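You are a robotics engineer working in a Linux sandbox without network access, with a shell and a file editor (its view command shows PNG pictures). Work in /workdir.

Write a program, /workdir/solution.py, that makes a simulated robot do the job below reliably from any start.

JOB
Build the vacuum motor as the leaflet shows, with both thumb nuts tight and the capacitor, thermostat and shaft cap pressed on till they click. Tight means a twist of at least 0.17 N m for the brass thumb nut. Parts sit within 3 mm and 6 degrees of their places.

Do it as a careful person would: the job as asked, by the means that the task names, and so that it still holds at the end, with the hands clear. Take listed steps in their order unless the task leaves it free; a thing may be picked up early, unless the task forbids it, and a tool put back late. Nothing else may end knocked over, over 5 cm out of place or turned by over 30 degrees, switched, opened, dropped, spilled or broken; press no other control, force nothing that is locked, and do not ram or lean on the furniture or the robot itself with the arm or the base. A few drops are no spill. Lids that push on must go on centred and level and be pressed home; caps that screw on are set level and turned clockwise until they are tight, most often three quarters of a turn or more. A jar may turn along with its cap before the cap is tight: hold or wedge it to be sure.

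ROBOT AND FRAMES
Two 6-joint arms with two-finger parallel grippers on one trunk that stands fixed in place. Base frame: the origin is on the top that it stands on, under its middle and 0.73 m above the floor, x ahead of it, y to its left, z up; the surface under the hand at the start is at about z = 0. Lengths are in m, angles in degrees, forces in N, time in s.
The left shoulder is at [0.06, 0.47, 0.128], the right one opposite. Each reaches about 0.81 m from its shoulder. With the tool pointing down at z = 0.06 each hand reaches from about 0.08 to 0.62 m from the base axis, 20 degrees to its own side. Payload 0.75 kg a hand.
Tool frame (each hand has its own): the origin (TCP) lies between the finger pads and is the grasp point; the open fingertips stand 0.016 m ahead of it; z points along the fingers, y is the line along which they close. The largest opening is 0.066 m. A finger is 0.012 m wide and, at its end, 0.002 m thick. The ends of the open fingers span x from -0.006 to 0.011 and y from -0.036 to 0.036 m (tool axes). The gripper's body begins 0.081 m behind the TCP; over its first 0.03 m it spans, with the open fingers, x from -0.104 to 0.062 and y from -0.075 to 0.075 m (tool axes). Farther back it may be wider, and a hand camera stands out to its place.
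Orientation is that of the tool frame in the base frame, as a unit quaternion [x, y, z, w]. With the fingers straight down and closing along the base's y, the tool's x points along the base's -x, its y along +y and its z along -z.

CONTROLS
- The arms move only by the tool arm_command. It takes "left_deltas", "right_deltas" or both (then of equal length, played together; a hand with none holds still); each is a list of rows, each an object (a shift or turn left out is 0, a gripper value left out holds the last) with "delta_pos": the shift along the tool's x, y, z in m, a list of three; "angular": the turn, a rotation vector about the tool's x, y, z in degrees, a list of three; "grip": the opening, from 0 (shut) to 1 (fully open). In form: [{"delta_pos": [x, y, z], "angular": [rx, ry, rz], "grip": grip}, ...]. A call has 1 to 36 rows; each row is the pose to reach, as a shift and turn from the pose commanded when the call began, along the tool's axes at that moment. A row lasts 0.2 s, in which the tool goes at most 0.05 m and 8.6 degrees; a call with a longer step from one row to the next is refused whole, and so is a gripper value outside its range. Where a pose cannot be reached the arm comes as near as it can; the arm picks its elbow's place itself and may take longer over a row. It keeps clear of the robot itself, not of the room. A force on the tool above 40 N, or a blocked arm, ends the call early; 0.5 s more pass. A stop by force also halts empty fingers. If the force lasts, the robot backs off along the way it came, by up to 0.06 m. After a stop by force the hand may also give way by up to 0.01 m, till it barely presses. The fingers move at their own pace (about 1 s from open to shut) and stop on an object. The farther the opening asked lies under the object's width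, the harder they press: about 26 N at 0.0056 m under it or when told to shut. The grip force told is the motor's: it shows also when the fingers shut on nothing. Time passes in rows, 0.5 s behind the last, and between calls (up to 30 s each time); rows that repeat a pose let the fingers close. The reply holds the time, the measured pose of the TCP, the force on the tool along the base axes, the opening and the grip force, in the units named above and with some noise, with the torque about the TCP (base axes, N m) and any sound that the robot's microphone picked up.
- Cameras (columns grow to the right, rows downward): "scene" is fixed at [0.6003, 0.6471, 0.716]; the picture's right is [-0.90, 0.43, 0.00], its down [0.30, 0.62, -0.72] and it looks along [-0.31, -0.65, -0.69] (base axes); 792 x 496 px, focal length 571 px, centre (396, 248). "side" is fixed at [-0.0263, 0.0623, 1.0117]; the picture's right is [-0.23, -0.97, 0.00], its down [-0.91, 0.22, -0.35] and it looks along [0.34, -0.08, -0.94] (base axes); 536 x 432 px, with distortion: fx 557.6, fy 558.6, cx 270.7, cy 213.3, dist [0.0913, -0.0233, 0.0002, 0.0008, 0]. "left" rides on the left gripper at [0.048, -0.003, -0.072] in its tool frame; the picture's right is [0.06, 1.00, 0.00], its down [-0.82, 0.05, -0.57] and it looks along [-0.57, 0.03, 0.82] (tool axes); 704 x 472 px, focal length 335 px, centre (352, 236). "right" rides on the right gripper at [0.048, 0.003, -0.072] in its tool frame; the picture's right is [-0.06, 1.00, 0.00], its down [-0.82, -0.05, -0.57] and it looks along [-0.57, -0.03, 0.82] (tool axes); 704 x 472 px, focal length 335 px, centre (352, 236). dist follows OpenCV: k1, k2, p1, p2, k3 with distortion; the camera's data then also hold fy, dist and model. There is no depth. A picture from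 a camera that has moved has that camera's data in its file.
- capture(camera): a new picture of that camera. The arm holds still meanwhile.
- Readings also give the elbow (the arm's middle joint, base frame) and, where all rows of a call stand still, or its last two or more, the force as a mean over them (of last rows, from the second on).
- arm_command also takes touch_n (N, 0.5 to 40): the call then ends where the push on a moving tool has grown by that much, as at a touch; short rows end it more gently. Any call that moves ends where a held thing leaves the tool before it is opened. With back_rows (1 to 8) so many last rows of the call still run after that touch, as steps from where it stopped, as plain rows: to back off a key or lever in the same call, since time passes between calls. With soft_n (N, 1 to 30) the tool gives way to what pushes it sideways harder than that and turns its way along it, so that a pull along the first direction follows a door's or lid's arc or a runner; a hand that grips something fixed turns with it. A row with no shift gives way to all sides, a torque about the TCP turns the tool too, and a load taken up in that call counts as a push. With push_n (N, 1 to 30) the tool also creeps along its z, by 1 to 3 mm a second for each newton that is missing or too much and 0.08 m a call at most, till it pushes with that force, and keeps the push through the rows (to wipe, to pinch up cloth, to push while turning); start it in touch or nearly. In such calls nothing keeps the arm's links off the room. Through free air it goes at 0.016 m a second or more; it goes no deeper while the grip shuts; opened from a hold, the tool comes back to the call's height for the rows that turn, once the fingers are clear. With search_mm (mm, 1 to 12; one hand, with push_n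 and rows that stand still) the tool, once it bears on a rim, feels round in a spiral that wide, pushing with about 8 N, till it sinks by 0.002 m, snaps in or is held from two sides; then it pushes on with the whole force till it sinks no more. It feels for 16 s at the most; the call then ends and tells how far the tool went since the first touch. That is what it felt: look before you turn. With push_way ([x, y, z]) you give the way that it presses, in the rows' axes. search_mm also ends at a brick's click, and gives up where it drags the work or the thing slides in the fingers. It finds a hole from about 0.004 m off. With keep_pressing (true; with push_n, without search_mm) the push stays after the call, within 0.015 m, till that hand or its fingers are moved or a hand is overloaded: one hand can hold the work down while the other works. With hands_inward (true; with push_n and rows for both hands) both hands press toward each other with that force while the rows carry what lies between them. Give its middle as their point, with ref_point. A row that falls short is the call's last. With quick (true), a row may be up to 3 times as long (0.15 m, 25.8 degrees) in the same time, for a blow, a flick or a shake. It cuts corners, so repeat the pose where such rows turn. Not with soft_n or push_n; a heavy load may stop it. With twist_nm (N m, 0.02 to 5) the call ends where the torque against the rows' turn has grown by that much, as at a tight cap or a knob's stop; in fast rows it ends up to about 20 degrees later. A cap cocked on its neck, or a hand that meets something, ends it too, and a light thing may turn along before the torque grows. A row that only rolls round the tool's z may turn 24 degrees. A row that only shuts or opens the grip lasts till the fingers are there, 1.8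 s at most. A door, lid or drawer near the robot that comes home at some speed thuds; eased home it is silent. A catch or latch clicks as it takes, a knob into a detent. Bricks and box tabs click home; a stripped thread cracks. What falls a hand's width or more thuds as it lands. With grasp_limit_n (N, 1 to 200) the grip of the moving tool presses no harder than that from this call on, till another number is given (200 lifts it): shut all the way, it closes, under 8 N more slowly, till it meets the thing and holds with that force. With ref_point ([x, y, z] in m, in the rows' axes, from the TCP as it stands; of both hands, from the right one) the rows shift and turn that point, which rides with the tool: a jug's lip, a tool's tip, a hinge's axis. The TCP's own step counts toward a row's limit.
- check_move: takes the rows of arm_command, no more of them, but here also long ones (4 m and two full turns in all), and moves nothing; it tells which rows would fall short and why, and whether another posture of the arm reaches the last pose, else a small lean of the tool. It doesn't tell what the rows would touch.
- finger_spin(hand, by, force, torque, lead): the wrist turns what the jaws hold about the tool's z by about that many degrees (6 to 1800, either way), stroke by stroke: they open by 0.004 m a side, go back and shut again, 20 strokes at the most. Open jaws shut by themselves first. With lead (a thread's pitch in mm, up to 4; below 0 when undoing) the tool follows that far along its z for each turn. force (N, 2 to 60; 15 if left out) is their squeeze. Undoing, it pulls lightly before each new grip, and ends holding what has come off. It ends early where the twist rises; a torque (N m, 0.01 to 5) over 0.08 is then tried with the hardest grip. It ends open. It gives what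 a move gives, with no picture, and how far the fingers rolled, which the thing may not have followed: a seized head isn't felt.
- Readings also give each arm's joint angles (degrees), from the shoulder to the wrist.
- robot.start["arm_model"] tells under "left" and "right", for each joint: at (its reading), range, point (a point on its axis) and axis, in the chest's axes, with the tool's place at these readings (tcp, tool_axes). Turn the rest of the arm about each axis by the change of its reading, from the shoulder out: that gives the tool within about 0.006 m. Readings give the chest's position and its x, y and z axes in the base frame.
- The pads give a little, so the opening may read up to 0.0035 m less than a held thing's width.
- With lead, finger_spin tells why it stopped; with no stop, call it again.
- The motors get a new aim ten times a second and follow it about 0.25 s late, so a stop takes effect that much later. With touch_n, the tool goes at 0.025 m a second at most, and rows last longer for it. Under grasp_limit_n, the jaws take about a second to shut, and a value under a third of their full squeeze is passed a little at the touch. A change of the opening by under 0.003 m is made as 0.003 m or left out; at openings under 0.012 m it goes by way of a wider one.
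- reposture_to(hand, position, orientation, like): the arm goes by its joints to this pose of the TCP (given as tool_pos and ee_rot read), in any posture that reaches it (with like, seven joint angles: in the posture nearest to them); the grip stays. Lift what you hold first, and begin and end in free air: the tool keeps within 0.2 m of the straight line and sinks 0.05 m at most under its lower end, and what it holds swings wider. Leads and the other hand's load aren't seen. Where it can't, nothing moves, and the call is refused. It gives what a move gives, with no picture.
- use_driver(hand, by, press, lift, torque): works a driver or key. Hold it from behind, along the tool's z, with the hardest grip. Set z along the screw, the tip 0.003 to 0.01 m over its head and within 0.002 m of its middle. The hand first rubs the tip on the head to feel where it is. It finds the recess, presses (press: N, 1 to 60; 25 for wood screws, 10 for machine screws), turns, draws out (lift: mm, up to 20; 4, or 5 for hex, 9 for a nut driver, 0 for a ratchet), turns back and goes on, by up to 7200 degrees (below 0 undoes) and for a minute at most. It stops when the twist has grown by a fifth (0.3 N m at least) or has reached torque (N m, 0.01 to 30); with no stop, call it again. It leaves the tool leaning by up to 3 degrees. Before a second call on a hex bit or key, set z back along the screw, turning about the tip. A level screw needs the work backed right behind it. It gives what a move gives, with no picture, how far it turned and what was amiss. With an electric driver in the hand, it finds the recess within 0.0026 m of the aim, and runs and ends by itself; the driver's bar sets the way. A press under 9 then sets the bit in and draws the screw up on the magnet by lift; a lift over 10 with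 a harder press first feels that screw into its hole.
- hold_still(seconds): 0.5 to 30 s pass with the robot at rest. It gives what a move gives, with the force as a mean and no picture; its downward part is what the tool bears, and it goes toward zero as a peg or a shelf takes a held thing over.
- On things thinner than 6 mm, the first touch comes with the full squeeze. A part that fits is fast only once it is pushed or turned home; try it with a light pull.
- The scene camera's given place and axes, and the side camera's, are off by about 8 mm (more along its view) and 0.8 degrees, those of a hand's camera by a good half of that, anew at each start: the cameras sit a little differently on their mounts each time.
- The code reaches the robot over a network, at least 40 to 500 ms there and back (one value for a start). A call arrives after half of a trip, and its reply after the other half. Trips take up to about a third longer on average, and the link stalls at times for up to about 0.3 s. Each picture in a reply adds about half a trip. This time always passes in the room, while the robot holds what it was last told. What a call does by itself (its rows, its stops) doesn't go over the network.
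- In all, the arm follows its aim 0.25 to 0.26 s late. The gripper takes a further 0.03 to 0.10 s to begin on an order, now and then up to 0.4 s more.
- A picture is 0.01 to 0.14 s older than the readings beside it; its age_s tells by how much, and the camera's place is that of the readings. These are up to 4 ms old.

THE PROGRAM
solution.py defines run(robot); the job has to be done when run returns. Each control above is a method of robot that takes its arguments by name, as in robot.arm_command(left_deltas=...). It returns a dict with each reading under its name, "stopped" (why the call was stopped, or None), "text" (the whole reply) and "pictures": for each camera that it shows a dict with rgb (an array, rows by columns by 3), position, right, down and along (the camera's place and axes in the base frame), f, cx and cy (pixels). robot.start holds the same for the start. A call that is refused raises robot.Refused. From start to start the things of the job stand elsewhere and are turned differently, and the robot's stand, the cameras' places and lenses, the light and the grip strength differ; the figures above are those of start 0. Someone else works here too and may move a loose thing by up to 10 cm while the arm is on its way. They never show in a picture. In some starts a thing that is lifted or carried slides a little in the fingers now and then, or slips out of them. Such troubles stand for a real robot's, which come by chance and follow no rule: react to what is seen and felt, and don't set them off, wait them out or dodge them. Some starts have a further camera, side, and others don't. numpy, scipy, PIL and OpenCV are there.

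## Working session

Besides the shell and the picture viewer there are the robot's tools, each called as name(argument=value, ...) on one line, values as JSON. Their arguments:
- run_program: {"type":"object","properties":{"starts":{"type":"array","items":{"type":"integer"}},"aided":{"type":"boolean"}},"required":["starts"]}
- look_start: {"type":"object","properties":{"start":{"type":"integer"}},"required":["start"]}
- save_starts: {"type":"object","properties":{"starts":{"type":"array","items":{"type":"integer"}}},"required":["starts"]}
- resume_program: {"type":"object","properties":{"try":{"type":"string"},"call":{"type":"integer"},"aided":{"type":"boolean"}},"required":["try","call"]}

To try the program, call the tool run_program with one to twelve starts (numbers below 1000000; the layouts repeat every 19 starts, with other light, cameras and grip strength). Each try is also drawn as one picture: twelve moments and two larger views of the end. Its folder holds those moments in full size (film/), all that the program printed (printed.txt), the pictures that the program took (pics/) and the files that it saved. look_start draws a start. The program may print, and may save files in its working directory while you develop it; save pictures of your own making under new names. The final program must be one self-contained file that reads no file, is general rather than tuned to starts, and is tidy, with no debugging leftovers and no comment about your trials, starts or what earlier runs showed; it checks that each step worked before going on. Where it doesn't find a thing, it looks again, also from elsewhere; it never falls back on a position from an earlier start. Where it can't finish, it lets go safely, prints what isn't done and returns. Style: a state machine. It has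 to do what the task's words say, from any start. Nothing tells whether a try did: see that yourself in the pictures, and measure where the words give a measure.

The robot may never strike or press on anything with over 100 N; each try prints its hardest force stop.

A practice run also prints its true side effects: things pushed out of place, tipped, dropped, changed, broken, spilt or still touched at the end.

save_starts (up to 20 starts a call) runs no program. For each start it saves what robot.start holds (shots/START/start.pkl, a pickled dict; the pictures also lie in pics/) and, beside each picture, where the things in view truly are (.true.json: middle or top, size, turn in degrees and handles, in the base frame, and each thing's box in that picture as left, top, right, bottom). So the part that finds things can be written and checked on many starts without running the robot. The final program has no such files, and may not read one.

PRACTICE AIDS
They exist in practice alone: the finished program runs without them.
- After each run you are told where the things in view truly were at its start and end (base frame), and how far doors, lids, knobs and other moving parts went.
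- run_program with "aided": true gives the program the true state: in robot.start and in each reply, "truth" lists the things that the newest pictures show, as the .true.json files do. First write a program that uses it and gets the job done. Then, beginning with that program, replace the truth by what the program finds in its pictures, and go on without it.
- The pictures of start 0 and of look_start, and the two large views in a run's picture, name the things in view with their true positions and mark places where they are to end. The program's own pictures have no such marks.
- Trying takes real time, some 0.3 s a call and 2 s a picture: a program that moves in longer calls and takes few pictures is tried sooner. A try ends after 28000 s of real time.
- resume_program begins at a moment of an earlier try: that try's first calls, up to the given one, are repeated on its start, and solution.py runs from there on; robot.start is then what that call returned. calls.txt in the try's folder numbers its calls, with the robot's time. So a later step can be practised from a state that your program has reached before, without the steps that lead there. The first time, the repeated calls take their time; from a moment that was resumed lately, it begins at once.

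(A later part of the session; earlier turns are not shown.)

```bash
cd /workdir && cat src/30_parts.py src/35_kinds.py src/40_see.py
```

```text
# ---------------------------------------------------------------- the parts, measured in millimetres

STUD, PIN, DECK = 38, 42.5, 44
STUD_HOLES = [(-STUD, 0, 3.4), (STUD, 0, 3.4)]


def frame_of_blocks(x, y, width, depth, wall, low, high, paint):
    left, right, near, far = x - width / 2, x + width / 2, y - depth / 2, y + depth / 2
    return [block(xs, ys, low, high, paint) for xs, ys in (
        ((left, right), (near, near + wall)), ((left, right), (far - wall, far)),
        ((left, left + wall), (near, far)), ((right - wall, right), (near, far)))]


def windings(low, high):
    pieces = []
    for middle in (90, 270):
        angles = np.radians(middle + np.linspace(-55, 55, 5))
        for a, b in zip(angles, angles[1:]):
            corners = [(r * math.cos(t), r * math.sin(t)) for r, t in ((20.8, a), (27.8, a), (27.8, b), (20.8, b))]
            pieces.append(Solid(low, high, "copper", outline=corners))
    return pieces


def span(sign, a, b):
    return sorted((sign * a, sign * b))


SIDES = (-1, 1)
HOUSING = Shape(
    disc(127.7, 37.6, DECK, "grey", "steel", bore=9.6), disc(132.2, 10, 37.6, "steel"),
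    disc(35.7, DECK, DECK + 4.6, "grey", bore=26.7),
    disc(22.7, DECK, DECK + 5.5, "black", bore=16.5, at=(27, -41.8)),
    *frame_of_blocks(-26, -40.9, 26.3, 19.4, 2.7, DECK, DECK + 5.7, "black"), step=2)
DRUM, SOCKETS = Shape(*HOUSING.solids[:3], step=2), Shape(*HOUSING.solids[3:])
RODS = [Shape(disc(5.1, DECK, 143.6, "steel", at=(s * STUD, 0)), disc(6, 143.6, 158, "steel", at=(s * STUD, 0))) for s in SIDES]
THERMOSTAT = Shape(disc(15.6, 0, 17, "black"), disc(15.6, 17, 22, "steel"), step=1)
CAPACITOR = Shape(block((-10, 10), (-6.25, 6.25), 0, 24, "yellow"), step=1)
BEARING = Shape(disc(26, 0, 11.8, "steel", bore=21), disc(21, 0.1, 11.7, "red", bore=15),
                disc(15, 0, 11.8, "steel", bore=9.6), step=1)
SPACER = Shape(disc(16, 0, 32, "steel", bore=6.5), step=1)
COIL = Shape(plate([(46, 11), (24.7, 27.7)], 7, 29, "iron", holes=STUD_HOLES + [(0, 0, 19.5)]),
             *windings(0, 7), *windings(29, 36))
ARMATURE = Shape(
    disc(9, 0, 21.5, "steel"), disc(13, 21.5, 27.5, "steel"), disc(13.5, 27.5, 30.5, "copper", top=27),
    disc(27, 30.5, 40, "copper", top=31), disc(35.6, 40, 67, "iron"), disc(32.5, 67, 80.6, "copper", top=26),
    disc(22.3, 80.6, 105.7, "copper"), disc(9, 105.7, 160, "steel"))
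PLATE = Shape(
    plate([(47, 9), (14, 24.1)], 17, 22, "brown", holes=STUD_HOLES + [(0, 0, 12.75)]),
    *[block((-12.1, 12.1), span(s, 20, 52), 17, 22, "brown") for s in SIDES],
    *[block(span(t, 8.5, 11.7), span(s, 16.2, 46), 22, 26.2, "brown") for s in SIDES for t in SIDES],
    *[disc(3.8, 22, 33, "brass", at=(0, s * PIN)) for s in SIDES],
    *[disc(16, 0, 17, "brown", at=(s * STUD, 0), bore=6.8) for s in SIDES])
BRUSH = Shape(disc(16, 0, 17.8, "black", bore=5.5), block((-8, 8), (-24.5, -6), 0, 18, "brass"),
              block((-3.2, 3.2), (-29, -24.5), 3, 14, "black"), step=1)
NYLON = Shape(disc(16, 0, 18.6, "white", bore=6.4), step=1)
BRACKET = Shape(
    plate([(49, 10.1), (15, 26.7)], 0, 5.7, "grey", holes=STUD_HOLES + [(0, 0, 7.6)]),
    disc(35.8, 5.7, 10.4, "grey", bore=26.5), *[block((-12, 12), span(s, 21.9, 26.7), 5.7, 13.6, "grey") for s in SIDES])
NUT = Shape(disc(22, 10, 22, "brass", bore=5.8), disc(14.4, 0, 10, "brass", bore=5.8), step=1)
BLADE = np.array([(9.4, -1), (24.5, -1), (24.5, 1), (9.4, 1)])
FAN = Shape(disc(50, 0, 2.5, "white", bore=9.7), disc(19.2, 2.5, 24, "white", bore=9.7),
            *[Solid(2.5, 13.5, "white", outline=BLADE @ about(Z, angle)[:2, :2]) for angle in range(0, 360, 45)])
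CAP = Shape(disc(17.2, 0, 10, "red", bore=9.6), disc(17.2, 10, 12.3, "red"), disc(17.2, 12.3, 14.6, "red", top=13.5), step=1)
STAND = Shape(disc(44, 0, 27, "wood", bore=10.2))


class Kind:
    """A sort of part.

    It looks the same after a turn by period about its z (0: by any angle) and, if it flips, upside down.
    It can rest with any of ups pointing up. keys are the paints that give it away.
    Each grip is the y and z of a place to pinch, the axis along which the fingers close, and the width there.
    Its weight in newtons is given where the arm sags under it.
    """

    def __init__(self, name, count, shape, keys, ups, grips, period=0, flips=False, weight=0):
        self.name, self.count, self.shape, self.keys = name, count, shape, keys
        self.ups, self.grips, self.period, self.flips, self.weight = ups, grips, period, flips, weight
        self.over = shift(*shape.centre) @ pose(about(Y, 180)) @ shift(*-shape.centre)

    def postures(self, step):
        """For each way in which it can rest on a level top, rotations that cover its headings."""
        for up in self.ups:
            full = (self.period or step) if abs(up[2]) > 0.99 else 180 if self.flips and self.period < 360 else 360
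            yield [about(Z, yaw) @ swing(up, Z) for yaw in np.arange(0, full, step)]

    @functools.lru_cache(maxsize=None)
    def twins(self, step=10):
        """The poses, in its own frame, in which it looks as it did."""
        turns = [pose(about(Z, angle)) for angle in np.arange(0, 360, self.period or step)]
        return np.array(turns + [twin @ self.over for twin in turns if self.flips])

    def nearest_twin(self, frame, other):
        """Of the poses that look like the frame, the one that is turned least from the other."""
        twins = frame @ self.twins()
        twin = twins[np.argmax((twins[:, :3, :3] * other[:3, :3]).sum((1, 2)))]
        return twin if self.period else pose(swing(other[:3, 2], twin[:3, 2]) @ other[:3, :3], twin[:3, 3])

    def difference(self, a, b):
        """By how many degrees two of its poses differ visibly."""
        return math.degrees(np.linalg.norm(gap(self.nearest_twin(a, b), b)[3:]))


class Thing:
    """A loose part; slant tells by how many degrees it is propped up on the mat's edge, mark how sure its top is."""

    def __init__(self, kind, frame, slant=0, mark=0.0):
        self.kind, self.frame, self.slant, self.mark = kind, frame, slant, mark

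    @property
    def centre(self):
        return apply(self.frame, self.kind.shape.centre)

    @property
    def marked(self):
        """Whether its top is known, which for the capacitor takes a look at its print."""
        return self.kind.shape is not CAPACITOR or self.mark > 0.04


KINDS = {kind.name: kind for kind in (
    Kind("thermostat", 1, THERMOSTAT, ("black", "steel"), (Z, -Z, X), [(0, 18, Y, 15.6)]),
    Kind("capacitor", 1, CAPACITOR, ("yellow",), (Z, X, Y), [(0, 19, Y, 12.5), (0, 19, X, 20), (0, 12, Z, 24), (0, 12, -Z, 24)], 180),
    Kind("bearing", 2, BEARING, ("red", "steel"), (Z, X), [(0, 10.5, Y, 26)], 0, True),
    Kind("steel spacer", 2, SPACER, ("steel",), (Z, X), [(0, 23, Y, 16)], 0, True),
    Kind("field coil", 1, COIL, ("copper",), (Z, Y), [(0, 22, Y, 55.4)], 180, True, 2.5),
    Kind("armature", 1, ARMATURE, ("copper",), (X,), [(0, 91, Y, 22.3), (0, 55, Y, 35.6)], weight=2.5),
    Kind("brush plate", 1, PLATE, ("brown",), (Z, -Z), [(33, 23, X, 24.2), (33, 23, -X, 24.2)], 180),
    Kind("brush", 2, BRUSH, ("brass",), (Z, X), [(-9, 13, X, 16), (-9, 13, -X, 16), (-10.5, 9, Y, 37)], 360, True),
    Kind("nylon spacer", 2, NYLON, ("white",), (Z, X), [(0, 12, Y, 16)], 0, True),
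    Kind("end bracket", 1, BRACKET, ("grey",), (Z, -Z), [(0, 9, Y, 53.4)], 180),
    Kind("thumb nut", 2, NUT, ("brass",), (Z, -Z, X), [(0, 17, Y, 22)]),
    Kind("fan", 1, FAN, ("white",), (Z, -Z), [(0, 20.5, Y, 19.2)], 45),
    Kind("shaft cap", 1, CAP, ("red",), (Z, -Z, X), [(0, 10, Y, 17.2)]),
    Kind("stand", 1, STAND, ("wood",), (Z,), []))}
# ---------------------------------------------------------------- pictures

class Picture:
    """A hand camera's picture. Poses that its methods take and give are in the camera's frame."""

    def __init__(self, data, arm=None):
        self.data, self.arm, self.joints, self.width, self.known = data, arm, None, None, (None, None)
        self.rgb = np.asarray(data["rgb"])[..., :3]
        self.focal, self.middle = data["f"], np.array([data["cx"], data["cy"]]) - 0.5
        axes = Rotation.from_matrix(np.c_[data["right"], data["down"], data["along"]]).as_matrix()
        self.read = pose(axes, data["position"])
        self.free = np.ones(self.rgb.shape[:2], np.uint8)

    @property
    @functools.lru_cache(maxsize=4)
    def tone(self):
        return cv2.log(cv2.GaussianBlur(self.rgb.astype(np.float32), (0, 0), 0.7) + 25)

    @property
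    @functools.lru_cache(maxsize=4)
    def slopes(self):
        across = cv2.Sobel(self.tone, -1, 1, 0, scale=1 / 8)
        down = cv2.Sobel(self.tone, -1, 0, 1, scale=1 / 8)
        return cv2.merge([cv2.transform(a * b, np.full((1, 3), 1 / 3)) for a, b in ((across, across), (across, down), (down, down))])

    @property
    def camera(self):
        """Where the camera stood, by all that is known of the arm by now."""
        key = self.arm.errors.tobytes(), self.arm.mount.tobytes()
        if self.known[0] != key:
            self.known = key, self.arm.tool_at(self.joints) @ self.arm.mount
        return self.known[1]

    def project(self, points):
        return points[..., :2] / np.maximum(points[..., 2:], 0.005) * self.focal + self.middle

    def rays(self, pixels):
        flat = (np.asarray(pixels, float) - self.middle) / self.focal
        return np.concatenate([flat, np.ones_like(flat[..., :1])], -1)

    @staticmethod
    def sample(layer, pixels, smooth=cv2.INTER_LINEAR):
        flat = pixels.reshape(-1, 2).astype(np.float32)
        padded = np.vstack([flat, np.zeros((-len(flat) % 512 + 512, 2), np.float32)])
        values = cv2.remap(layer, padded.reshape(-1, 512, 2), None, smooth, borderMode=cv2.BORDER_CONSTANT)
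        return values.reshape(-1, *layer.shape[2:])[:len(flat)].reshape(*pixels.shape[:-1], *layer.shape[2:])

    def in_view(self, pixels):
        size = np.array(self.free.shape[::-1])
        inside = ((pixels > 3) & (pixels < size - 4)).all(-1)
        return inside & (self.sample(self.free, pixels, cv2.INTER_NEAREST) > 0)

    def across(self, points, tangents):
        """Unit normals, in the picture, of edges through the points."""
        along = unit(self.project(points + 0.1 * MM * tangents) - self.project(points))
        return np.stack([-along[..., 1], along[..., 0]], -1)

    def contrast(self, pixels, normals):
        """From 0 to 1: how clear an edge with that normal is at each pixel."""
        xx, xy, yy = np.moveaxis(self.sample(self.slopes, pixels), -1, 0)
        u, v = normals[..., 0], normals[..., 1]
        square = xx * u * u + 2 * xy * u * v + yy * v * v
        return np.maximum(2 * square - xx - yy, 0) / (xx + yy + CLEAR_EDGE ** 2)


CLEAR_EDGE = 0.035


def hidden(points, bodies):
    """Which points (camera frame) lie behind one of the bodies, given as (shape, pose)."""
    covered = np.zeros(len(points), bool)
    for shape, frame in bodies:
        centre, rays = apply(frame, shape.centre), unit(points)
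        near = ~covered & (np.linalg.norm(np.cross(rays, centre), axis=1) < shape.radius)
        if near.any():
            back = inverse(frame)
            covered[near] = shape.hides(apply(back, points[near]), back[:3, 3])
    return covered


def visible_edges(picture, members, frame, screens=(), limit=700):
    """The edge samples in sight of rigidly joined (shape, place) members, in their common frame."""
    points, tangents = [], []
    for shape, place in members:
        edge, along = shape.outline(inverse(frame @ place)[:3, 3])
        points.append(apply(place, edge)), tangents.append(along @ place[:3, :3].T)
    points, tangents = np.vstack(points), np.vstack(tangents)
    seen = apply(frame, points)
    keep = (seen[:, 2] > 0.02) & (np.linalg.norm(np.cross(tangents @ frame[:3, :3].T, unit(seen)), axis=1) > 0.3)
    keep[keep] = ~hidden(seen[keep], [(shape, frame @ place) for shape, place in members] + list(screens))
    index = np.flatnonzero(keep)
    index = index[np.linspace(0, len(index) - 1, min(limit, len(index))).astype(int)]
    return points[index], tangents[index]


def edge_scores(picture, points, tangents, frames):
    """For each pose, the mean contrast along the edges and the share of them that is in view."""
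    frames = np.asarray(frames)
    seen = points @ frames[:, :3, :3].transpose(0, 2, 1) + frames[:, None, :3, 3]
    pixels = picture.project(seen)
    normals = picture.across(seen, tangents @ frames[:, :3, :3].transpose(0, 2, 1))
    shown = picture.in_view(pixels)
    return (picture.contrast(pixels, normals) * shown).sum(1) / (shown.sum(1) + 10), shown.sum(1) / max(len(points), 1)


def best_slide(picture, points, tangents, frame, reach, step=1.5):
    """The shift in pixels, up to reach, that lays the edges best on those of the picture."""
    seen = apply(frame, points)
    pixels, normals = picture.project(seen), picture.across(seen, tangents @ frame[:3, :3].T)
    line = np.arange(-(reach // step), reach // step + 1) * step
    slides = np.stack(np.meshgrid(line, line), -1).reshape(-1, 2)
    every = max(1, len(pixels) * len(slides) // 400000)
    moved = pixels[::every] + slides[:, None]
    shown = picture.in_view(moved)
    scores = (picture.contrast(moved, normals[::every]) * shown).sum(1) / (shown.sum(1) + 0.15 * shown.shape[1] + 5)
    return slides[np.argmax(scores * (1 - 0.1 * (slides ** 2).sum(1) / reach ** 2))]


def edge_pulls(picture, points, tangents, frame, reach):
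    """For each edge sample: the way in pixels to the nearest clear edge, its weight, and its rate with a nudge."""
    seen = apply(frame, points)
    pixels, normals = picture.project(seen), picture.across(seen, tangents @ frame[:3, :3].T)
    offsets = np.arange(-2 * reach - 2, 2 * reach + 3) / 2
    along = normals[:, ::-1] * [-1, 1]
    lines = pixels[:, None] + offsets[None, :, None] * normals[:, None]
    profile = sum(picture.sample(picture.tone, lines + k * along[:, None]) for k in (-1.2, 0, 1.2)) / 3
    slope = np.sqrt(((profile[:, 2:] - profile[:, :-2]) ** 2).mean(2))
    before, here, after = slope[:, :-2], slope[:, 1:-1], slope[:, 2:]
    offsets = offsets[2:-2]
    clear = here ** 2 / (here ** 2 + CLEAR_EDGE ** 2) * ((here >= before) & (here > after))
    rows, best = np.arange(len(points)), np.argmax(clear * np.exp(-0.7 * (offsets / reach) ** 2), 1)
    fine = 0.25 * (before - after)[rows, best] / np.minimum((before - 2 * here + after)[rows, best], -1e-6)
    pull = offsets[best] + np.clip(fine, -0.5, 0.5)
    weight = clear[rows, best] * picture.in_view(pixels) * picture.in_view(pixels + pull[:, None] * normals)
    depth = seen[:, 2:]
    rate = np.c_[normals, -(normals * seen[:, :2]).sum(1, keepdims=True) / depth] * picture.focal / depth
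    return pull, weight, np.c_[rate, np.cross(seen - frame[:3, 3], rate)]


def certainty(shifts, turns, axes=np.eye(3)):
    """The information matrix of a nudge known to so many millimetres and degrees along the axes."""
    spreads = np.r_[np.broadcast_to(shifts, 3) * MM, np.radians(np.broadcast_to(turns, 3))]
    both = np.kron(np.eye(2), axes)
    return both @ np.diag(spreads ** -2.0) @ both.T


class Fit:
    """A pose found in a picture: score tells how well the edges agree, shown how much of them is in view."""

    def __init__(self, frame, information, score, shown):
        self.frame, self.information, self.score, self.shown = frame, information, score, shown


def settle(picture, points, tangents, frame, expected, prior, reaches):
    for reach in reaches:
        pull, weight, rate = edge_pulls(picture, points, tangents, frame, reach)
        offset, step = gap(frame, expected), np.zeros(6)
        for _ in range(3):
            trust = weight / (1 + ((pull - rate @ step) / (0.35 * reach)) ** 2) ** 2 / max(2.0, len(points) / 120)
            information = rate.T @ (rate * trust[:, None]) + prior
            step = np.linalg.solve(information, rate.T @ (trust * pull) + prior @ offset)
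        frame = nudge(frame, step)
    score, shown = edge_scores(picture, points, tangents, [frame])
    return Fit(frame, information, score[0], shown[0])


def fit(picture, members, expected, prior, screens=(), slide=0, start=None, tries=0, reaches=(4, 3, 2)):
    """Lays the members' edges on those of the picture, held near the expected pose by the prior.

    slide is how many pixels off the start may be; tries is the number of jolts out of a false rest.
    """
    def merit(found):
        offset = gap(found.frame, expected)
        return found.score - 0.002 * offset @ prior @ offset

    frame = expected if start is None else start
    points, tangents = visible_edges(picture, members, frame, screens, 360)
    if len(points) >= 12 and slide:
        spot = picture.project(apply(frame, points).mean(0))
        moved = picture.rays(spot + best_slide(picture, points, tangents, frame, slide))
        frame = pose(swing(picture.rays(spot), moved)) @ frame
        points, tangents = visible_edges(picture, members, frame, screens, 360)
    if len(points) < 12:
        return Fit(frame, prior, 0.0, 0.0)
    best = settle(picture, points, tangents, frame, expected, prior, reaches)
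    chance = np.random.default_rng(0)
    for attempt in range(tries):
        middle = apply(best.frame, np.median(points, 0))
        aside = np.eye(3) - np.outer(unit(middle), unit(middle))
        pinned = np.c_[aside, np.cross(middle - best.frame[:3, 3], aside).T] / (0.7 * MM)
        leeway = np.linalg.inv(prior + pinned.T @ pinned)
        jolt = np.linalg.cholesky(leeway) @ chance.normal(size=6) * (1.0, 0.5, 0.25)[attempt % 3]
        best = max(best, settle(picture, points, tangents, nudge(best.frame, jolt), expected, prior, reaches), key=merit)
    points, tangents = visible_edges(picture, members, best.frame, screens)
    if len(points) < 12:
        return Fit(frame, prior, 0.0, 0.0)
    return settle(picture, points, tangents, best.frame, expected, prior, (2, 1.5))




def fit_and_learn(picture, members, predict, doubt, noise, **options):
    """One step of a Kalman filter: predict gives the members' pose for a change of the unknowns.

    Returns the fit, the change that it speaks for, and the doubt that is left.
    """
    expected = predict(np.zeros(len(doubt)))
    rate = np.array([gap(expected, predict(change)) for change in 1e-4 * np.eye(len(doubt))]).T / 1e-4
    unsure = rate @ doubt @ rate.T + noise(expected)
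    found = fit(picture, members, expected, np.linalg.inv(unsure), **options)
    gain = doubt @ rate.T @ np.linalg.inv(unsure)
    return found, gain @ gap(expected, found.frame), doubt - gain @ (unsure - np.linalg.inv(found.information)) @ gain.T


def variance(shifts, turns, axes=np.eye(3), pivot=np.zeros(3)):
    """The covariance of a nudge whose turns are about a pivot."""
    lever = np.eye(6)
    lever[:3, 3:] = np.cross(-pivot, np.eye(3))
    return lever @ np.linalg.inv(certainty(shifts, turns, axes)) @ lever.T
```

```bash
cd /workdir && cat src/50_arm.py
```

```text
# ---------------------------------------------------------------- the hand's shape, in its tool frame

OPENING = 0.066
FOREARM_RADIUS = 0.04
TIP = np.array([2.5, 0, 17]) * MM
FINGER_SECTIONS = [(17.6, -2.5, 7.5, 0, 2), (-25, -17.5, 21, 4, 22), (-47, -27, 33, 6, 27), (-75, -17, 26, 8, 27)]


def corners(xs, ys, zs):
    return np.array([(x, y, z) for x in xs for y in ys for z in zs], float) * MM


FINGER = [Hull(np.vstack([corners((x0, x1), (y0, y1), [z]) for z, x0, x1, y0, y1 in FINGER_SECTIONS[i:i + 2]])) for i in range(3)]
WHOLE_FINGER = Hull(np.vstack([piece.points for piece in FINGER]))
BODY = [Hull(points) for points in (
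    corners((-17, 26), (-77, 77), (-103, -73)), corners((25, 64), (-10, 10), (-92, -71)),
    corners((-36, 28), (-28, 28), (-150, -80)), corners((-36, 36), (-36, 36), (-265, -150)),
    np.vstack([corners([x], (-27, 27), [z]) for x, z in
               ((-98, -101), (-114, -130), (-70, -148), (-52, -116), (-30, -115), (-30, -140))]))]


def fingers_at(opening):
    """The pieces of both fingers, each with its place in the tool frame."""
    return [(piece, np.diag([1, side, 1, 1]) @ shift(y=opening / 2)) for piece in FINGER for side in SIDES]


def hand_at(tool, opening):
    return [(piece, tool @ place) for piece, place in fingers_at(opening)] + [(piece, tool) for piece in BODY]


@functools.lru_cache(maxsize=64)
def hand_corners(opening):
    return np.vstack([apply(place, piece.points) for piece, place in fingers_at(opening)]), np.vstack([piece.points for piece in BODY])


def hand_distances(points, tool, opening):
    """How far the nearest of the points lie from the fingers and from the body of a hand at that pose."""
    x, y, z = local = tool[:3, :3].T @ (points - tool[:3, 3]).T
    low, high = (z < 0.04) & (abs(x) < 0.05) & (abs(y) < opening / 2 + 0.045), (z < -0.04) & (abs(y) < 0.11) & (x < 0.1)
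    fingers = WHOLE_FINGER.distances(np.array([x[low], abs(y[low]) - opening / 2, z[low]])).min(initial=0.04)
    local = local[:, high]
    return np.array([fingers, min(piece.distances(local).min(initial=0.04) for piece in BODY)])


def finger_edges(opening):
    lines = []
    for side in SIDES:
        def at(x, y, z):
            return x, side * (opening / MM / 2 + y), z
        lines += [(at(-2.3, -0.3, 16), at(7.4, -0.3, 16)), (at(-2.3, -0.3, 16), at(-19.8, 4.6, -32.5)),
                  (at(7.4, 1.7, 16), at(14, 15.8, -16.5))]
    return Wire(*lines)


def tool_axes(lean, towards, roll=0):
    """The fingers point down, leant towards a heading; with no roll the camera is under the hand."""
    return about(Z, towards) @ about(Y, 180 - lean) @ about(Z, roll)


# ---------------------------------------------------------------- the arms

class Trouble(Exception):
    """A step went wrong in a way that a new look may mend."""


class Slip(Trouble):
    """The fingers lost their hold."""


class Arm:
    """One arm. Joint angles are in degrees as the motors read them; tool poses are true ones."""

    LOWEST = np.array([-165, -95, 25, -150, 14, -168.0])
    HIGHEST = np.array([165, 66, 168, 150, 121, 168.0])
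    LOADS = np.array([[0, 0, 0], [1, 0.45, 0.12], [0, 1, 0.3], [0, 0, 0], [0, 0, 1], [0, 0, 0]])
    SAG, SAG_BY_LOAD = np.array([[0, -0.18, 0.1, 0, 0, 0], [0, -0.88, -0.63, 0, -0.15, 0]])
    FRICTION, FRICTION_BY_LOAD = np.array([[0.24, 0.32, 0.42, 0.2, 0.2, 0.18], [0, 0.51, 0, 0, 0.08, 0]])
    STIFFNESS = np.array([63, 250, 280, 43, 75, 9.0])
    ERROR_SPREAD = np.r_[0.9, 0.8, 0.9, 2.2, 1.6, 2.1, [0.45] * 6, 1.3, 0.7, 1.0, [0.3] * 3]
    MIDDLE = np.array([0, 0, 80, 0, 85, 0])

    def __init__(self, robot, name):
        self.robot, self.name = robot, name
        model = robot.start["arm_model"][name]
        points = np.array(model["point"])
        upper = points[3] - points[1]
        self.shoulder = np.round(points[1] + robot.start["chest position"], 3)
        self.side = np.sign(self.shoulder[1])
        self.lengths = np.linalg.norm([upper, points[5] - points[3], model["tcp"] - points[5]], axis=1)
        self.bend = model["at"][3] - angle_between(upper, points[5] - points[3])
        self.errors, self.skew, self.sounds, self.burden = np.zeros(len(self.ERROR_SPREAD)), np.zeros(6), [], 0
        self.read(robot.start)
        self.lose_aim()
        self.mount = self.nominal_mount = inverse(self.forward(self.joints)) @ Picture(robot.start["pictures"][name]).read

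    def forward(self, joints):
        waist, shoulder, elbow, twist, pitch, roll = np.moveaxis(joints, -1, 0)
        base = about(Z, waist)
        fore = base @ about(Y, shoulder + elbow)
        axes = fore @ about(Z, twist) @ about(Y, pitch) @ about(Z, roll)
        links = np.stack([(base @ about(Y, shoulder + self.bend))[..., 2], fore[..., 2], axes[..., 2]], -1)
        return pose(axes, self.shoulder + links @ self.lengths)

    def backward(self, frames):
        """Joint angles for one pose or many; a pose beyond reach gives an elbow below its limit."""
        upper, fore, hand = self.lengths
        wrist = frames[..., :3, 3] - hand * frames[..., :3, 2] - self.shoulder
        reach = np.linalg.norm(wrist, axis=-1)
        waist, slant = np.arctan2(wrist[..., 1], wrist[..., 0]), np.arccos(wrist[..., 2] / reach)
        back = np.arccos(np.clip((upper ** 2 + reach ** 2 - fore ** 2) / (2 * upper * reach), -1, 1))
        ahead = np.arccos(np.clip((fore ** 2 + reach ** 2 - upper ** 2) / (2 * fore * reach), -1, 1))
        arm = about(Z, np.degrees(waist)) @ about(Y, np.degrees(slant + ahead))
        rest = np.swapaxes(arm, -1, -2) @ frames[..., :3, :3]
        angles = [waist, slant - back, back + ahead, np.arctan2(rest[..., 1, 2], rest[..., 0, 2]),
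                  np.arccos(np.clip(rest[..., 2, 2], -1, 1)), np.arctan2(rest[..., 2, 1], -rest[..., 2, 0])]
        return np.degrees(np.stack(angles, -1)) + [0, -self.bend, self.bend, 0, 0, 0]

    def spare(self, joints):
        """How many degrees the joints stay inside their limits."""
        return np.minimum(joints - self.LOWEST, self.HIGHEST - joints).min(-1)

    def tool_at(self, joints, errors=None):
        """The true pose: the joints' readings are off in zero and in scale, and the hand sits a little askew."""
        errors = self.errors if errors is None else errors
        true = joints + errors[:6] + errors[6:12] * np.radians(joints - self.MIDDLE)
        return self.forward(true) @ pose(turn(np.radians(errors[15:])), errors[12:15] * MM)

    def wrist_at(self, tool):
        """The frame whose z is the axis of the wrist's roll, for a tool pose."""
        return tool @ inverse(pose(turn(np.radians(self.errors[15:])), self.errors[12:15] * MM))

    def joints_for(self, tool, rounds=3):
        joints = self.backward(tool)
        for _ in range(rounds):
            joints = self.backward(tool @ inverse(self.tool_at(joints)) @ self.forward(joints))
        return joints

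    def reaches(self, tool):
        return self.spare(self.joints_for(tool)) > 0

    def within_reach(self, tool):
        """The pose, leant a little about the fingertips if that keeps the arm away from its limits."""
        tip, leans = apply(tool, TIP), np.linspace(-15, 15, 61)
        tools = shift(*tip) @ pose(about(unit(np.cross(tip - self.shoulder, Z)), leans)) @ shift(*-tip) @ tool
        return tools[np.argmin(abs(leans) + 70 / np.maximum(self.spare(self.joints_for(tools)) + 6, 0.01))]

    @property
    def tool(self):
        return self.tool_at(self.joints)

    def forearm(self, tool):
        """For a tool pose, the wrist's place and the direction from it to the elbow."""
        upper, fore, hand = self.lengths
        wrist = tool[:3, 3] - hand * tool[:3, 2]
        back, reach = unit(self.shoulder - wrist), np.linalg.norm(self.shoulder - wrist)
        cosine = min((fore ** 2 + reach ** 2 - upper ** 2) / (2 * fore * reach), 1)
        return wrist, cosine * back + math.sqrt(1 - cosine ** 2) * unit(Z - back[2] * back)

    def forearm_distance(self, tool, points):
        wrist, way = self.forearm(tool)
        along = np.clip((points - wrist) @ way, 0, self.lengths[1])
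        return np.linalg.norm(points - wrist - along[:, None] * way, axis=1).min() - FOREARM_RADIUS

    def cloud(self, tool=None):
        """Points on the hand and the forearm."""
        tool = self.tool if tool is None else tool
        wrist, way = self.forearm(tool)
        forearm = apply(pose(swing(Z, way), wrist), post(0, 0, FOREARM_RADIUS, 0, self.lengths[1]))
        return np.vstack([apply(place, piece.cloud) for piece, place in hand_at(tool, self.width)] + [forearm])

    def read(self, reply):
        axes = Rotation.from_quat(reply[f"{self.name}_ee_rot"]).as_matrix()
        self.told = pose(axes, reply[f"{self.name}_tool_pos"])
        self.joints = self.backward(nudge(self.told, self.skew))
        self.width = reply[f"{self.name}_width"]
        self.reply = reply
        self.sounds += re.findall("snap|click|pop", "".join(re.findall("heard:.*", reply["text"])))

    @property
    def clicked(self):
        return self.sounds[-1:] in (["snap"], ["click"])

    def aim_for(self, joints, way=0, push=0):
        """The aim that brings the joints to rest at these readings, coming from a direction, and then pushes down."""
        frame = self.forward(joints)
        slopes = np.sin(np.radians([joints[1] + self.bend, joints[1] + joints[2]]))
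        loads = self.LOADS @ [*slopes, frame[:3, 2] @ about(Z, joints[0])[:, 0]]
        rises = (self.forward(joints + 0.01 * np.eye(6))[:, 2, 3] - frame[2, 3]) / math.radians(0.01)
        sag = self.SAG + self.SAG_BY_LOAD * loads + np.degrees((self.burden - push) * rises / self.STIFFNESS)
        return joints + sag + self.lag + way * (self.FRICTION + self.FRICTION_BY_LOAD * abs(loads))

    def jump(self, tool):
        """Goes through free air to a pose in such a way that the commanded pose is known afterwards."""
        aim = self.aim_for(self.joints_for(tool))
        frame = self.forward(aim)
        self.read(self.robot.reposture_to(hand=self.name, position=frame[:3, 3].tolist(), like=np.insert(aim, 2, 0).tolist(),
                                          orientation=Rotation.from_matrix(frame[:3, :3]).as_quat().tolist()))
        self.aim = aim

    def lose_aim(self):
        """After a stop the commanded pose is not known: it is taken to lie where the joints rest."""
        self.lag = np.zeros(6)
        self.aim = self.aim_for(self.joints)

    def send(self, aims, grips=None):
        """Plays joint aims as rows, with one opening or one for each."""
        grips = np.broadcast_to(grips, len(aims))
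        for first in range(0, len(aims), 36):
            back = inverse(self.forward(self.aim))
            rows = []
            for aim, grip in zip(aims[first:first + 36], grips[first:]):
                step = back @ self.forward(aim)
                rows.append({"delta_pos": step[:3, 3].tolist(), "angular": np.degrees(turn_vector(step[:3, :3])).tolist()})
                if grip is not None:
                    rows[-1]["grip"] = float(np.clip(grip / OPENING, 0, 1))
            self.read(self.robot.arm_command(**{f"{self.name}_deltas": rows}))
            self.aim = aim
            if self.reply["stopped"] or "out of reach" in self.reply["text"]:
                self.lose_aim()
                raise Slip("the part slipped") if "left the tool" in self.reply["text"] else Trouble("the arm was stopped")

    def rows_between(self, start, end, pace):
        samples = [self.forward(start + share * (end - start)) for share in np.linspace(0, 1, 9)]
        steps = np.array([gap(a, b) for a, b in zip(samples, samples[1:])])
        shifts, turns = (8 * np.linalg.norm(part, axis=1).max() for part in (steps[:, :3], steps[:, 3:]))
        count = math.ceil(max(shifts / pace, math.degrees(turns) / 7.8, abs(end - start).max() / 14, 1))
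        return [start + (end - start) * (row + 1) / count for row in range(count)]

    def follow(self, path, pace=0.04, grip=None, free=True):
        """Goes through joint readings. What they fall short by in free air is made up for in the next moves near by."""
        aims, aim, at = [], self.aim, self.joints
        for joints in path:
            way = np.clip((joints - at) / 0.1, -1, 1)
            taut = self.aim_for(at, way)
            self.lag = self.lag * np.exp(-abs(joints - at) / 12)
            if abs(taut - aim).max() > 0.3:
                aims += self.rows_between(aim, taut, 0.04)
                aim = taut
            aims += self.rows_between(aim, self.aim_for(joints, way), pace)
            aim, at = aims[-1], joints
        self.send(aims + [aim], grip)
        if free:
            self.lag = self.lag + (0.45 if pace < 0.02 else 0.2) * (path[-1] - self.joints)

    def line(self, goal):
        """Joint readings along the straight way to a pose."""
        start = self.tool
        step = gap(start, goal)
        count = math.ceil(max(np.linalg.norm(step[:3]) / 0.015, np.linalg.norm(step[3:]) / 0.1, 1))
        path = [self.joints_for(nudge(start, step * (k + 1) / count)) for k in range(count)]
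        if min(self.spare(joints) for joints in path) < -6 or abs(np.diff([self.joints] + path, axis=0)).max() > 40:
            raise Trouble("the way is out of reach")
        return path

    def glide(self, goal, **options):
        self.follow(self.line(goal), **options)

    def shove(self, depth):
        """Moves the aim further down."""
        aim = self.aim + self.joints_for(shift(z=-depth) @ self.tool) - self.joints
        self.send(self.rows_between(self.aim, aim, 0.003) + [aim])

    def press(self, goal, force, rows=4):
        """Aims at a pose, and beyond it by as much as makes the joints push straight down with a force."""
        aim = self.aim_for(self.joints_for(goal), push=force)
        self.send(self.rows_between(self.aim, aim, 0.004) + [aim] * rows)

    def relax(self):
        """Stops pressing and bearing."""
        self.burden = 0
        self.send(self.rows_between(self.aim, self.aim_for(self.joints), 0.02))

    def grip(self, opening):
        self.send([self.aim], opening)

    def rolled(self, aim, roll):
        """Rows that roll the wrist alone from an aim to an angle."""
        return list(np.linspace(aim, np.r_[aim[:5], roll], math.ceil(abs(roll - aim[5]) / 22) + 1)[1:])

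    def regrip(self, roll, opening):
        """Lets go, rolls to an angle and grips again."""
        back = [self.aim] + self.rolled(self.aim, roll)
        self.send(back + back[-1:], [opening] * len(back) + [0])

    def wring(self, roll):
        """Rolls clockwise to an angle; returns the torque against that, with the wrist's own friction in it."""
        rows = self.rolled(self.aim, roll)
        self.send(rows + rows[-1:])
        return -self.tool[:3, 2] @ self.reply[f"{self.name}_moment"]

    def look(self):
        """Takes a picture. The camera's place and the tool's readings disagree a little, which later readings are rid of."""
        picture = Picture(self.robot.capture(camera=self.name)["pictures"][self.name], self)
        frame = picture.read @ inverse(self.nominal_mount)
        self.skew = self.skew + 0.8 * (gap(self.told, frame) - self.skew)
        picture.joints = self.joints = self.backward(frame)
        picture.width = self.width
        return self.mask_fingers(picture)

    def mask_fingers(self, picture):
        picture.free[:] = 1
        for piece, place in fingers_at(picture.width):
            pixels = picture.project(apply(inverse(self.mount) @ place, piece.points))
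            cv2.fillConvexPoly(picture.free, cv2.convexHull(np.round(pixels).astype(np.int32)), 0)
        picture.free = cv2.erode(picture.free, np.ones((5, 5), np.uint8))
        return picture

    def find_fingers(self, pictures):
        """Finds how the camera sits on the hand from the fingers, which stay sharp in a blend of pictures."""
        blend = Picture({**pictures[0].data, "rgb": np.mean([picture.rgb for picture in pictures], 0)})
        fingers, expected = [(finger_edges(pictures[0].width), np.eye(4))], inverse(self.nominal_mount)
        found = max((fit(blend, fingers, expected, certainty((5, 5, 10), 0.4), slide=45, start=shift(z=depth * MM) @ expected)
                     for depth in range(-21, 25, 3)), key=lambda found: found.score)
        self.mount = inverse(found.frame)
        for picture in pictures:
            self.mask_fingers(picture)
        return found.score
```

```bash
cd /workdir && cat src/60_scene.py
```

```text
# ---------------------------------------------------------------- what is known of the bench

MAT_TOP, BESIDE_MAT = 0.012, 0.31
SURE_FIT = 0.56
MOTOR_PEAKS = np.array([(-STUD, 0, 160), (0, 0, 194), (STUD, 0, 160)]) * MM
SIGHT = unit(np.array([-0.24, 0, 1]))
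SIGHT_IN_PICTURE = np.array([0, -0.2, 1])


def thinned(points, spacing):
    return points[np.unique(np.round(points / spacing).astype(np.int64) @ [1, 1 << 12, 1 << 24], return_index=True)[1]]


class Scene:
    """The things, the growing motor and the arms' errors, which are estimated with the housing's place."""

    def __init__(self, arms):
        self.arms = arms
        self.things, self.failed = [], []
        self.built = [(shape, np.eye(4)) for shape in [HOUSING] + RODS]
        self.housing = None
        self.mat = np.array([[0.15, -0.45], [0.50, 0.45]])
        self.place = np.zeros(3)
        self.doubt = np.diag(np.r_[Arm.ERROR_SPREAD, Arm.ERROR_SPREAD, 30, 30, 10] ** 2)
        self.fixtures = [post(0, 0, 0.025, 0, 0.45), post(0, 0, 0.055, 0, 0.025)] + [
            post(*arm.shoulder[:2], radius, low, high) for arm in arms
            for radius, low, high in ((0.115, 0, 0.024), (0.075, 0.024, 0.17))]
        self.keep_out = [post(*arm.shoulder[:2], 0.116, 0.024, 0.21) for arm in arms] + [post(0, 0, 0.06, 0.024, 0.45)]

    @staticmethod
    def housing_at(place):
        return pose(about(Z, place[2]), (place[0] * MM, place[1] * MM, MAT_TOP))

    def other(self, arm):
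        return self.arms[arm is self.arms[0]]

    def put_housing(self, frame, doubt=(30, 30, 10)):
        self.housing = frame
        self.place = np.r_[frame[:2, 3] / MM, heading(frame[:3, 0])]
        self.doubt[-3:], self.doubt[:, -3:] = 0, 0
        self.doubt[-3:, -3:] = np.diag(np.square(doubt))

    def find_housing(self, picture, stir=0.0, least=0.5, learn=True, **options):
        """Fits the motor in a picture, given how many millimetres it may have moved, and learns from the fit."""
        arm, size = picture.arm, len(Arm.ERROR_SPREAD)
        first = self.arms.index(arm) * size
        state = np.r_[self.arms[0].errors, self.arms[1].errors, self.place]

        def predict(change):
            values = state + change
            return inverse(arm.tool_at(picture.joints, values[first:first + size]) @ arm.mount) @ self.housing_at(values[-3:])

        doubt = self.doubt + np.diag(np.r_[np.zeros(2 * size), stir, stir, stir] ** 2)
        found, change, doubt = fit_and_learn(picture, self.built, predict, doubt, lambda _: variance(0.4, 0.2), **options)
        if found.score < least or found.shown < 0.2:
            return None
        if learn:
            self.arms[0].errors, self.arms[1].errors, self.place = np.split(state + change, [size, 2 * size])
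            self.doubt, self.housing = doubt, self.housing_at(self.place)
        return found

    def pushed(self, picture, screens):
        """Whether a picture shows the motor away from where it stood; if so, its new place is taken."""
        stayed = self.find_housing(picture, stir=1, least=0, learn=False, tries=6, screens=screens)
        score = stayed.score if stayed else 0
        return score < SURE_FIT and bool(self.find_housing(picture, stir=12, least=max(score + 0.08, 0.52), slide=60, tries=36, screens=screens))

    def find_motor(self, pictures):
        """Finds the motor again in pictures of the bench: where it stood, or else pushed and turned."""
        def facing(place):
            return sorted(pictures, key=lambda picture: angle_between(apply(inverse(picture.camera), place), SIGHT_IN_PICTURE))

        before, centre, trials = self.housing, apply(self.housing, DECK * MM * Z), []
        if any([self.find_housing(picture, stir, slide=20, tries=18) for stir, picture in zip((5, 1, 1), facing(centre))]):
            return
        for place, yaw in itertools.product((centre, find_deck(pictures, self)), range(-64, 65, 8)):
            picture = facing(place)[0]
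            to_camera, frame = inverse(picture.camera), pose(about(Z, yaw) @ before[:3, :3], (*place[:2], MAT_TOP))
            found = fit(picture, self.built, to_camera @ frame, certainty(10, (1, 1, 4), to_camera[:3, :3]), slide=60, tries=3)
            trials.append((found.score * min(found.shown, 0.5), picture.camera @ found.frame))
        self.put_housing(max(trials, key=lambda trial: trial[0])[1], (10, 10, 4))
        if not self.calibrate(facing(apply(self.housing, DECK * MM * Z))[:4]):
            self.put_housing(before)

    def shows(self, picture, shape, seat):
        """Whether a picture shows a part at its seat on the motor."""
        screens = [(shape, inverse(picture.camera) @ self.housing @ seat)]
        motor = (self.find_housing(picture, stir=2, least=0.42, tries=9, screens=screens)
                 or self.find_housing(picture, stir=8, slide=45, tries=36))
        if motor is None:
            return False
        expected, screens = motor.frame @ seat, [(member, motor.frame @ place) for member, place in self.built]
        found = fit(picture, [(shape, np.eye(4))], expected, certainty(1.2, 1.5), screens, tries=9)
        return found.score > 0.5 and found.shown > 0.4 and np.linalg.norm(gap(expected @ shift(*shape.centre), found.frame @ shift(*shape.centre))[:3]) < 0.003

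    def calibrate(self, pictures):
        """Learns from the clearest pictures first; returns in how many the housing was found."""
        fits = [(self.find_housing(picture, slide=60, tries=45, learn=False), picture) for picture in pictures]
        ranked = sorted((pair for pair in fits if pair[0]), key=lambda pair: -pair[0].score)
        return sum(bool(self.find_housing(picture, slide=60, tries=45, least=0.58)) for _, picture in ranked)

    def ground(self, points, margin=0.0):
        """The height of the table or the mat under the points."""
        flat = np.asarray(points)[..., :2]
        return MAT_TOP * ((flat > self.mat[0] - margin) & (flat < self.mat[1] + margin)).all(-1)

    def sunk(self, points):
        """How deep the deepest of the points lies in the mat."""
        return np.c_[points[:, :2] - self.mat[0], self.mat[1] - points[:, :2], MAT_TOP - points[:, 2]].min(1).max()

    def bodies(self):
        return [(shape, self.housing @ place) for shape, place in self.built]

    def obstacles(self, ignore=()):
        clouds = [apply(thing.frame, thing.kind.shape.cloud) for thing in self.things if thing not in ignore]
        motor = [apply(self.housing @ place, shape.cloud) for shape, place in self.built if self.housing is not None]
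        return thinned(np.vstack(clouds + motor + self.fixtures + self.keep_out), 0.003)

    def headroom(self, points):
        """How far points stay above the bench, within its width and short of the leaflet that leans behind the mat."""
        (x, y, z), ((_, right), (far, left)) = points.T, self.mat
        return np.min([z - self.ground(points, 0.003), BESIDE_MAT + np.minimum(left - y, y - right), (far + 0.015 - x) * 0.88 + z * 0.47])

    def clearance(self, arm, tool, opening, obstacles, load=None):
        """The least distances from the room of the fingers, and of the gripper's body, the forearm and a (shape, pose) load."""
        fingers, body = hand_distances(obstacles, tool, opening)
        finger_corners, body_corners = hand_corners(opening)
        fingers = min(fingers, self.headroom(apply(tool, finger_corners)) + 0.002)
        body = min(body, self.headroom(apply(tool, body_corners)))
        if self.housing is not None:
            body = min(body, arm.forearm_distance(tool, apply(self.housing, MOTOR_PEAKS)))
        if load:
            shape, frame = load[0], tool @ load[1]
            outside = abs((obstacles - frame[:3, 3]) @ frame[:3, :3] - shape.centre) - (shape.box[1] - shape.centre)
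            body = min(body, outside.T.max(0).min(), self.headroom(apply(frame, shape.cloud)))
        return fingers, body

    def way_out(self, arm, tool, opening, obstacles, load=None):
        """Joint readings along a straight way from a tight place into free air, or None."""
        tight = min(self.clearance(arm, tool, opening, obstacles, load))
        if tight > 0.02:
            return []
        for way in [Z, -tool[:3, 2]] + [unit(up * Z + about(Z, side)[:, 0]) for up in (1, 0.2) for side in range(0, 360, 45)]:
            tools = np.array([shift(*way * length) @ tool for length in np.arange(0.012, 0.2, 0.012)])
            spare = arm.spare(arm.backward(tools))
            for count, each in enumerate(tools):
                room = min(self.clearance(arm, each, opening, obstacles, load))
                if spare[count] < 0 or room < max(tight - 0.0015, min(0.7 * tight, 0.01)):
                    break
                if room > 0.024:
                    return [arm.joints_for(passed) for passed in tools[:count + 1]]
        return None

    def route(self, arm, goal, opening, load=None):
        """Three legs of joint readings that lead to a tool pose clear of everything, or None.

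        The first leads out into free air and the last, for which the fingers take the opening, from there to the pose.
        """
        obstacles, checked = np.vstack([self.obstacles(), self.other(arm).cloud()]), {}

        def room_at(tool, width=arm.width):
            return min(self.clearance(arm, tool, width, obstacles, load))

        out, into = (self.way_out(arm, tool, width, obstacles, load) or [] for tool, width in ((arm.tool, arm.width), (goal, opening)))
        into = into[::-1] + [arm.joints_for(goal)]
        start, end = ([arm.joints] + out)[-1], into[0]
        nooks = [(tool[:3, 3], room_at(tool)) for tool in map(arm.tool_at, (start, end))]
        if min(nooks[1][1], room_at(arm.tool_at(end), opening)) < 0.002:
            return None

        def clear(joints):
            tool = arm.tool_at(joints)
            needed = min(room - 0.002 + 0.08 * np.linalg.norm(tool[:3, 3] - place) for place, room in nooks)
            return room_at(tool) > min(needed, 0.017)

        def free(a, b):
            key, count = (*a, *b), math.ceil(abs(b - a).max() / 1.5) + 1
            if key not in checked:
                shares = sorted(np.arange(1, count + 1) / count, key=lambda share: abs(share - 0.5))
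                checked[key] = all(clear(a + share * (b - a)) for share in shares)
            return checked[key]

        def raised(joints, height):
            """Ways to begin a path: up by a height and, with a load, from there on with the fingers turned to point down."""
            tool = arm.tool_at(joints)
            inward = unit((arm.shoulder - tool[:3, 3]) * [1, 1, 0])
            for back in (0, 0.02, 0.04, 0.07, 0.1):
                place = tool[:3, 3] + inward * back + Z * height
                higher, upright = (arm.joints_for(pose(lean @ tool[:3, :3], place)) for lean in (np.eye(3), swing(tool[:3, 2], -Z)))
                if arm.spare(higher) > -2 and abs(higher - joints).max() < 60:
                    return [[joints, higher]] + [[joints, higher, upright]] * bool(load and arm.spare(upright) > -2 and tool[2, 2] > -0.9)
            return []

        def middles(a, b):
            """Ways to join a path's ends: directly, by way of a high posture or, with a load, with the fingers on a straight line."""
            tools = arm.tool_at(np.linspace(a, b, 8))
            tools[:, :3, 3] = np.linspace(tools[0, :3, 3], tools[-1, :3, 3], 8)
            line = arm.joints_for(tools) if load else None
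            return [[], hubs] + ([list(line[1:-1])] if load and arm.spare(line).min() > -2 and abs(np.diff(line, axis=0)).max() < 60 else [])

        def toll(path):
            """The length of a path; with a load, which might slip, the parts that are high or near the bench's rim count more."""
            places = arm.tool_at(np.vstack([np.linspace(a, b, 6) for a, b in zip(path, path[1:])]))[:, :3, 3]
            weights = 1 + bool(load) * (10 * places[1:, 2] + 200 * np.maximum(0.14 - places[1:, 0], 0))
            return weights @ np.linalg.norm(np.diff(places, axis=0), axis=1)

        hubs = [np.r_[np.clip(joints[0], -70, 70), -22, 100, 0, 85, joints[5]] for joints in (start, end)]
        ups, downs = ([[joints]] + [each for height in (0.03, 0.06, 0.11, 0.2) for each in raised(joints, height)] for joints in (start, end))
        plain = sorted((up + middle + down[::-1] for up in ups for down in downs for middle in middles(up[-1], down[-1])), key=toll)
        path = next((path for path in plain if all(map(free, path, path[1:]))), None) or groped(start, end, hubs, free)
        return path and (out, path[1:], into[1:])


def groped(start, end, hubs, free):
    """A path through joint space, or None: trees of free steps grow from both ends until they meet."""
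    chance, trees, weights = np.random.default_rng(0), ([[start]], [[end]]), np.array([1, 1, 1, 0.5, 0.5, 0.3])

    def nearest(tree, joints):
        return tree[np.linalg.norm((np.array([branch[-1] for branch in tree]) - joints) * weights, axis=1).argmin()]

    for attempt in range(3000):
        side = attempt % 2
        middle = (start, end)[side] + chance.random() * (hubs[chance.integers(2)] - (start, end)[side])
        aim = np.clip(middle + chance.normal(size=6) * 12 / weights, Arm.LOWEST + 3, Arm.HIGHEST - 3)
        branch = nearest(trees[side], aim)
        joints = branch[-1] + (aim - branch[-1]) * min(1, chance.choice((3, 12)) / np.linalg.norm((aim - branch[-1]) * weights))
        if free(branch[-1], joints):
            trees[side].append(branch + [joints])
            other = nearest(trees[1 - side], joints)
            if free(joints, other[-1]):
                steps, path = (branch + [joints] + other[::-1])[::1 - 2 * side], [start]
                while len(steps) > 1:
                    steps = steps[next((k for k in range(len(steps) - 1, 1, -1) if free(steps[0], steps[k])), 1):]
                    path.append(steps[0])
                return path
    return None


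def viewpoint(arm, target, distance, axes, sight=SIGHT):
    """The tool pose that shows the target along a line of sight; the usual one passes just beyond the fingertips."""
    return pose(axes, target - axes @ (distance * sight + arm.mount[:3, 3]))
```

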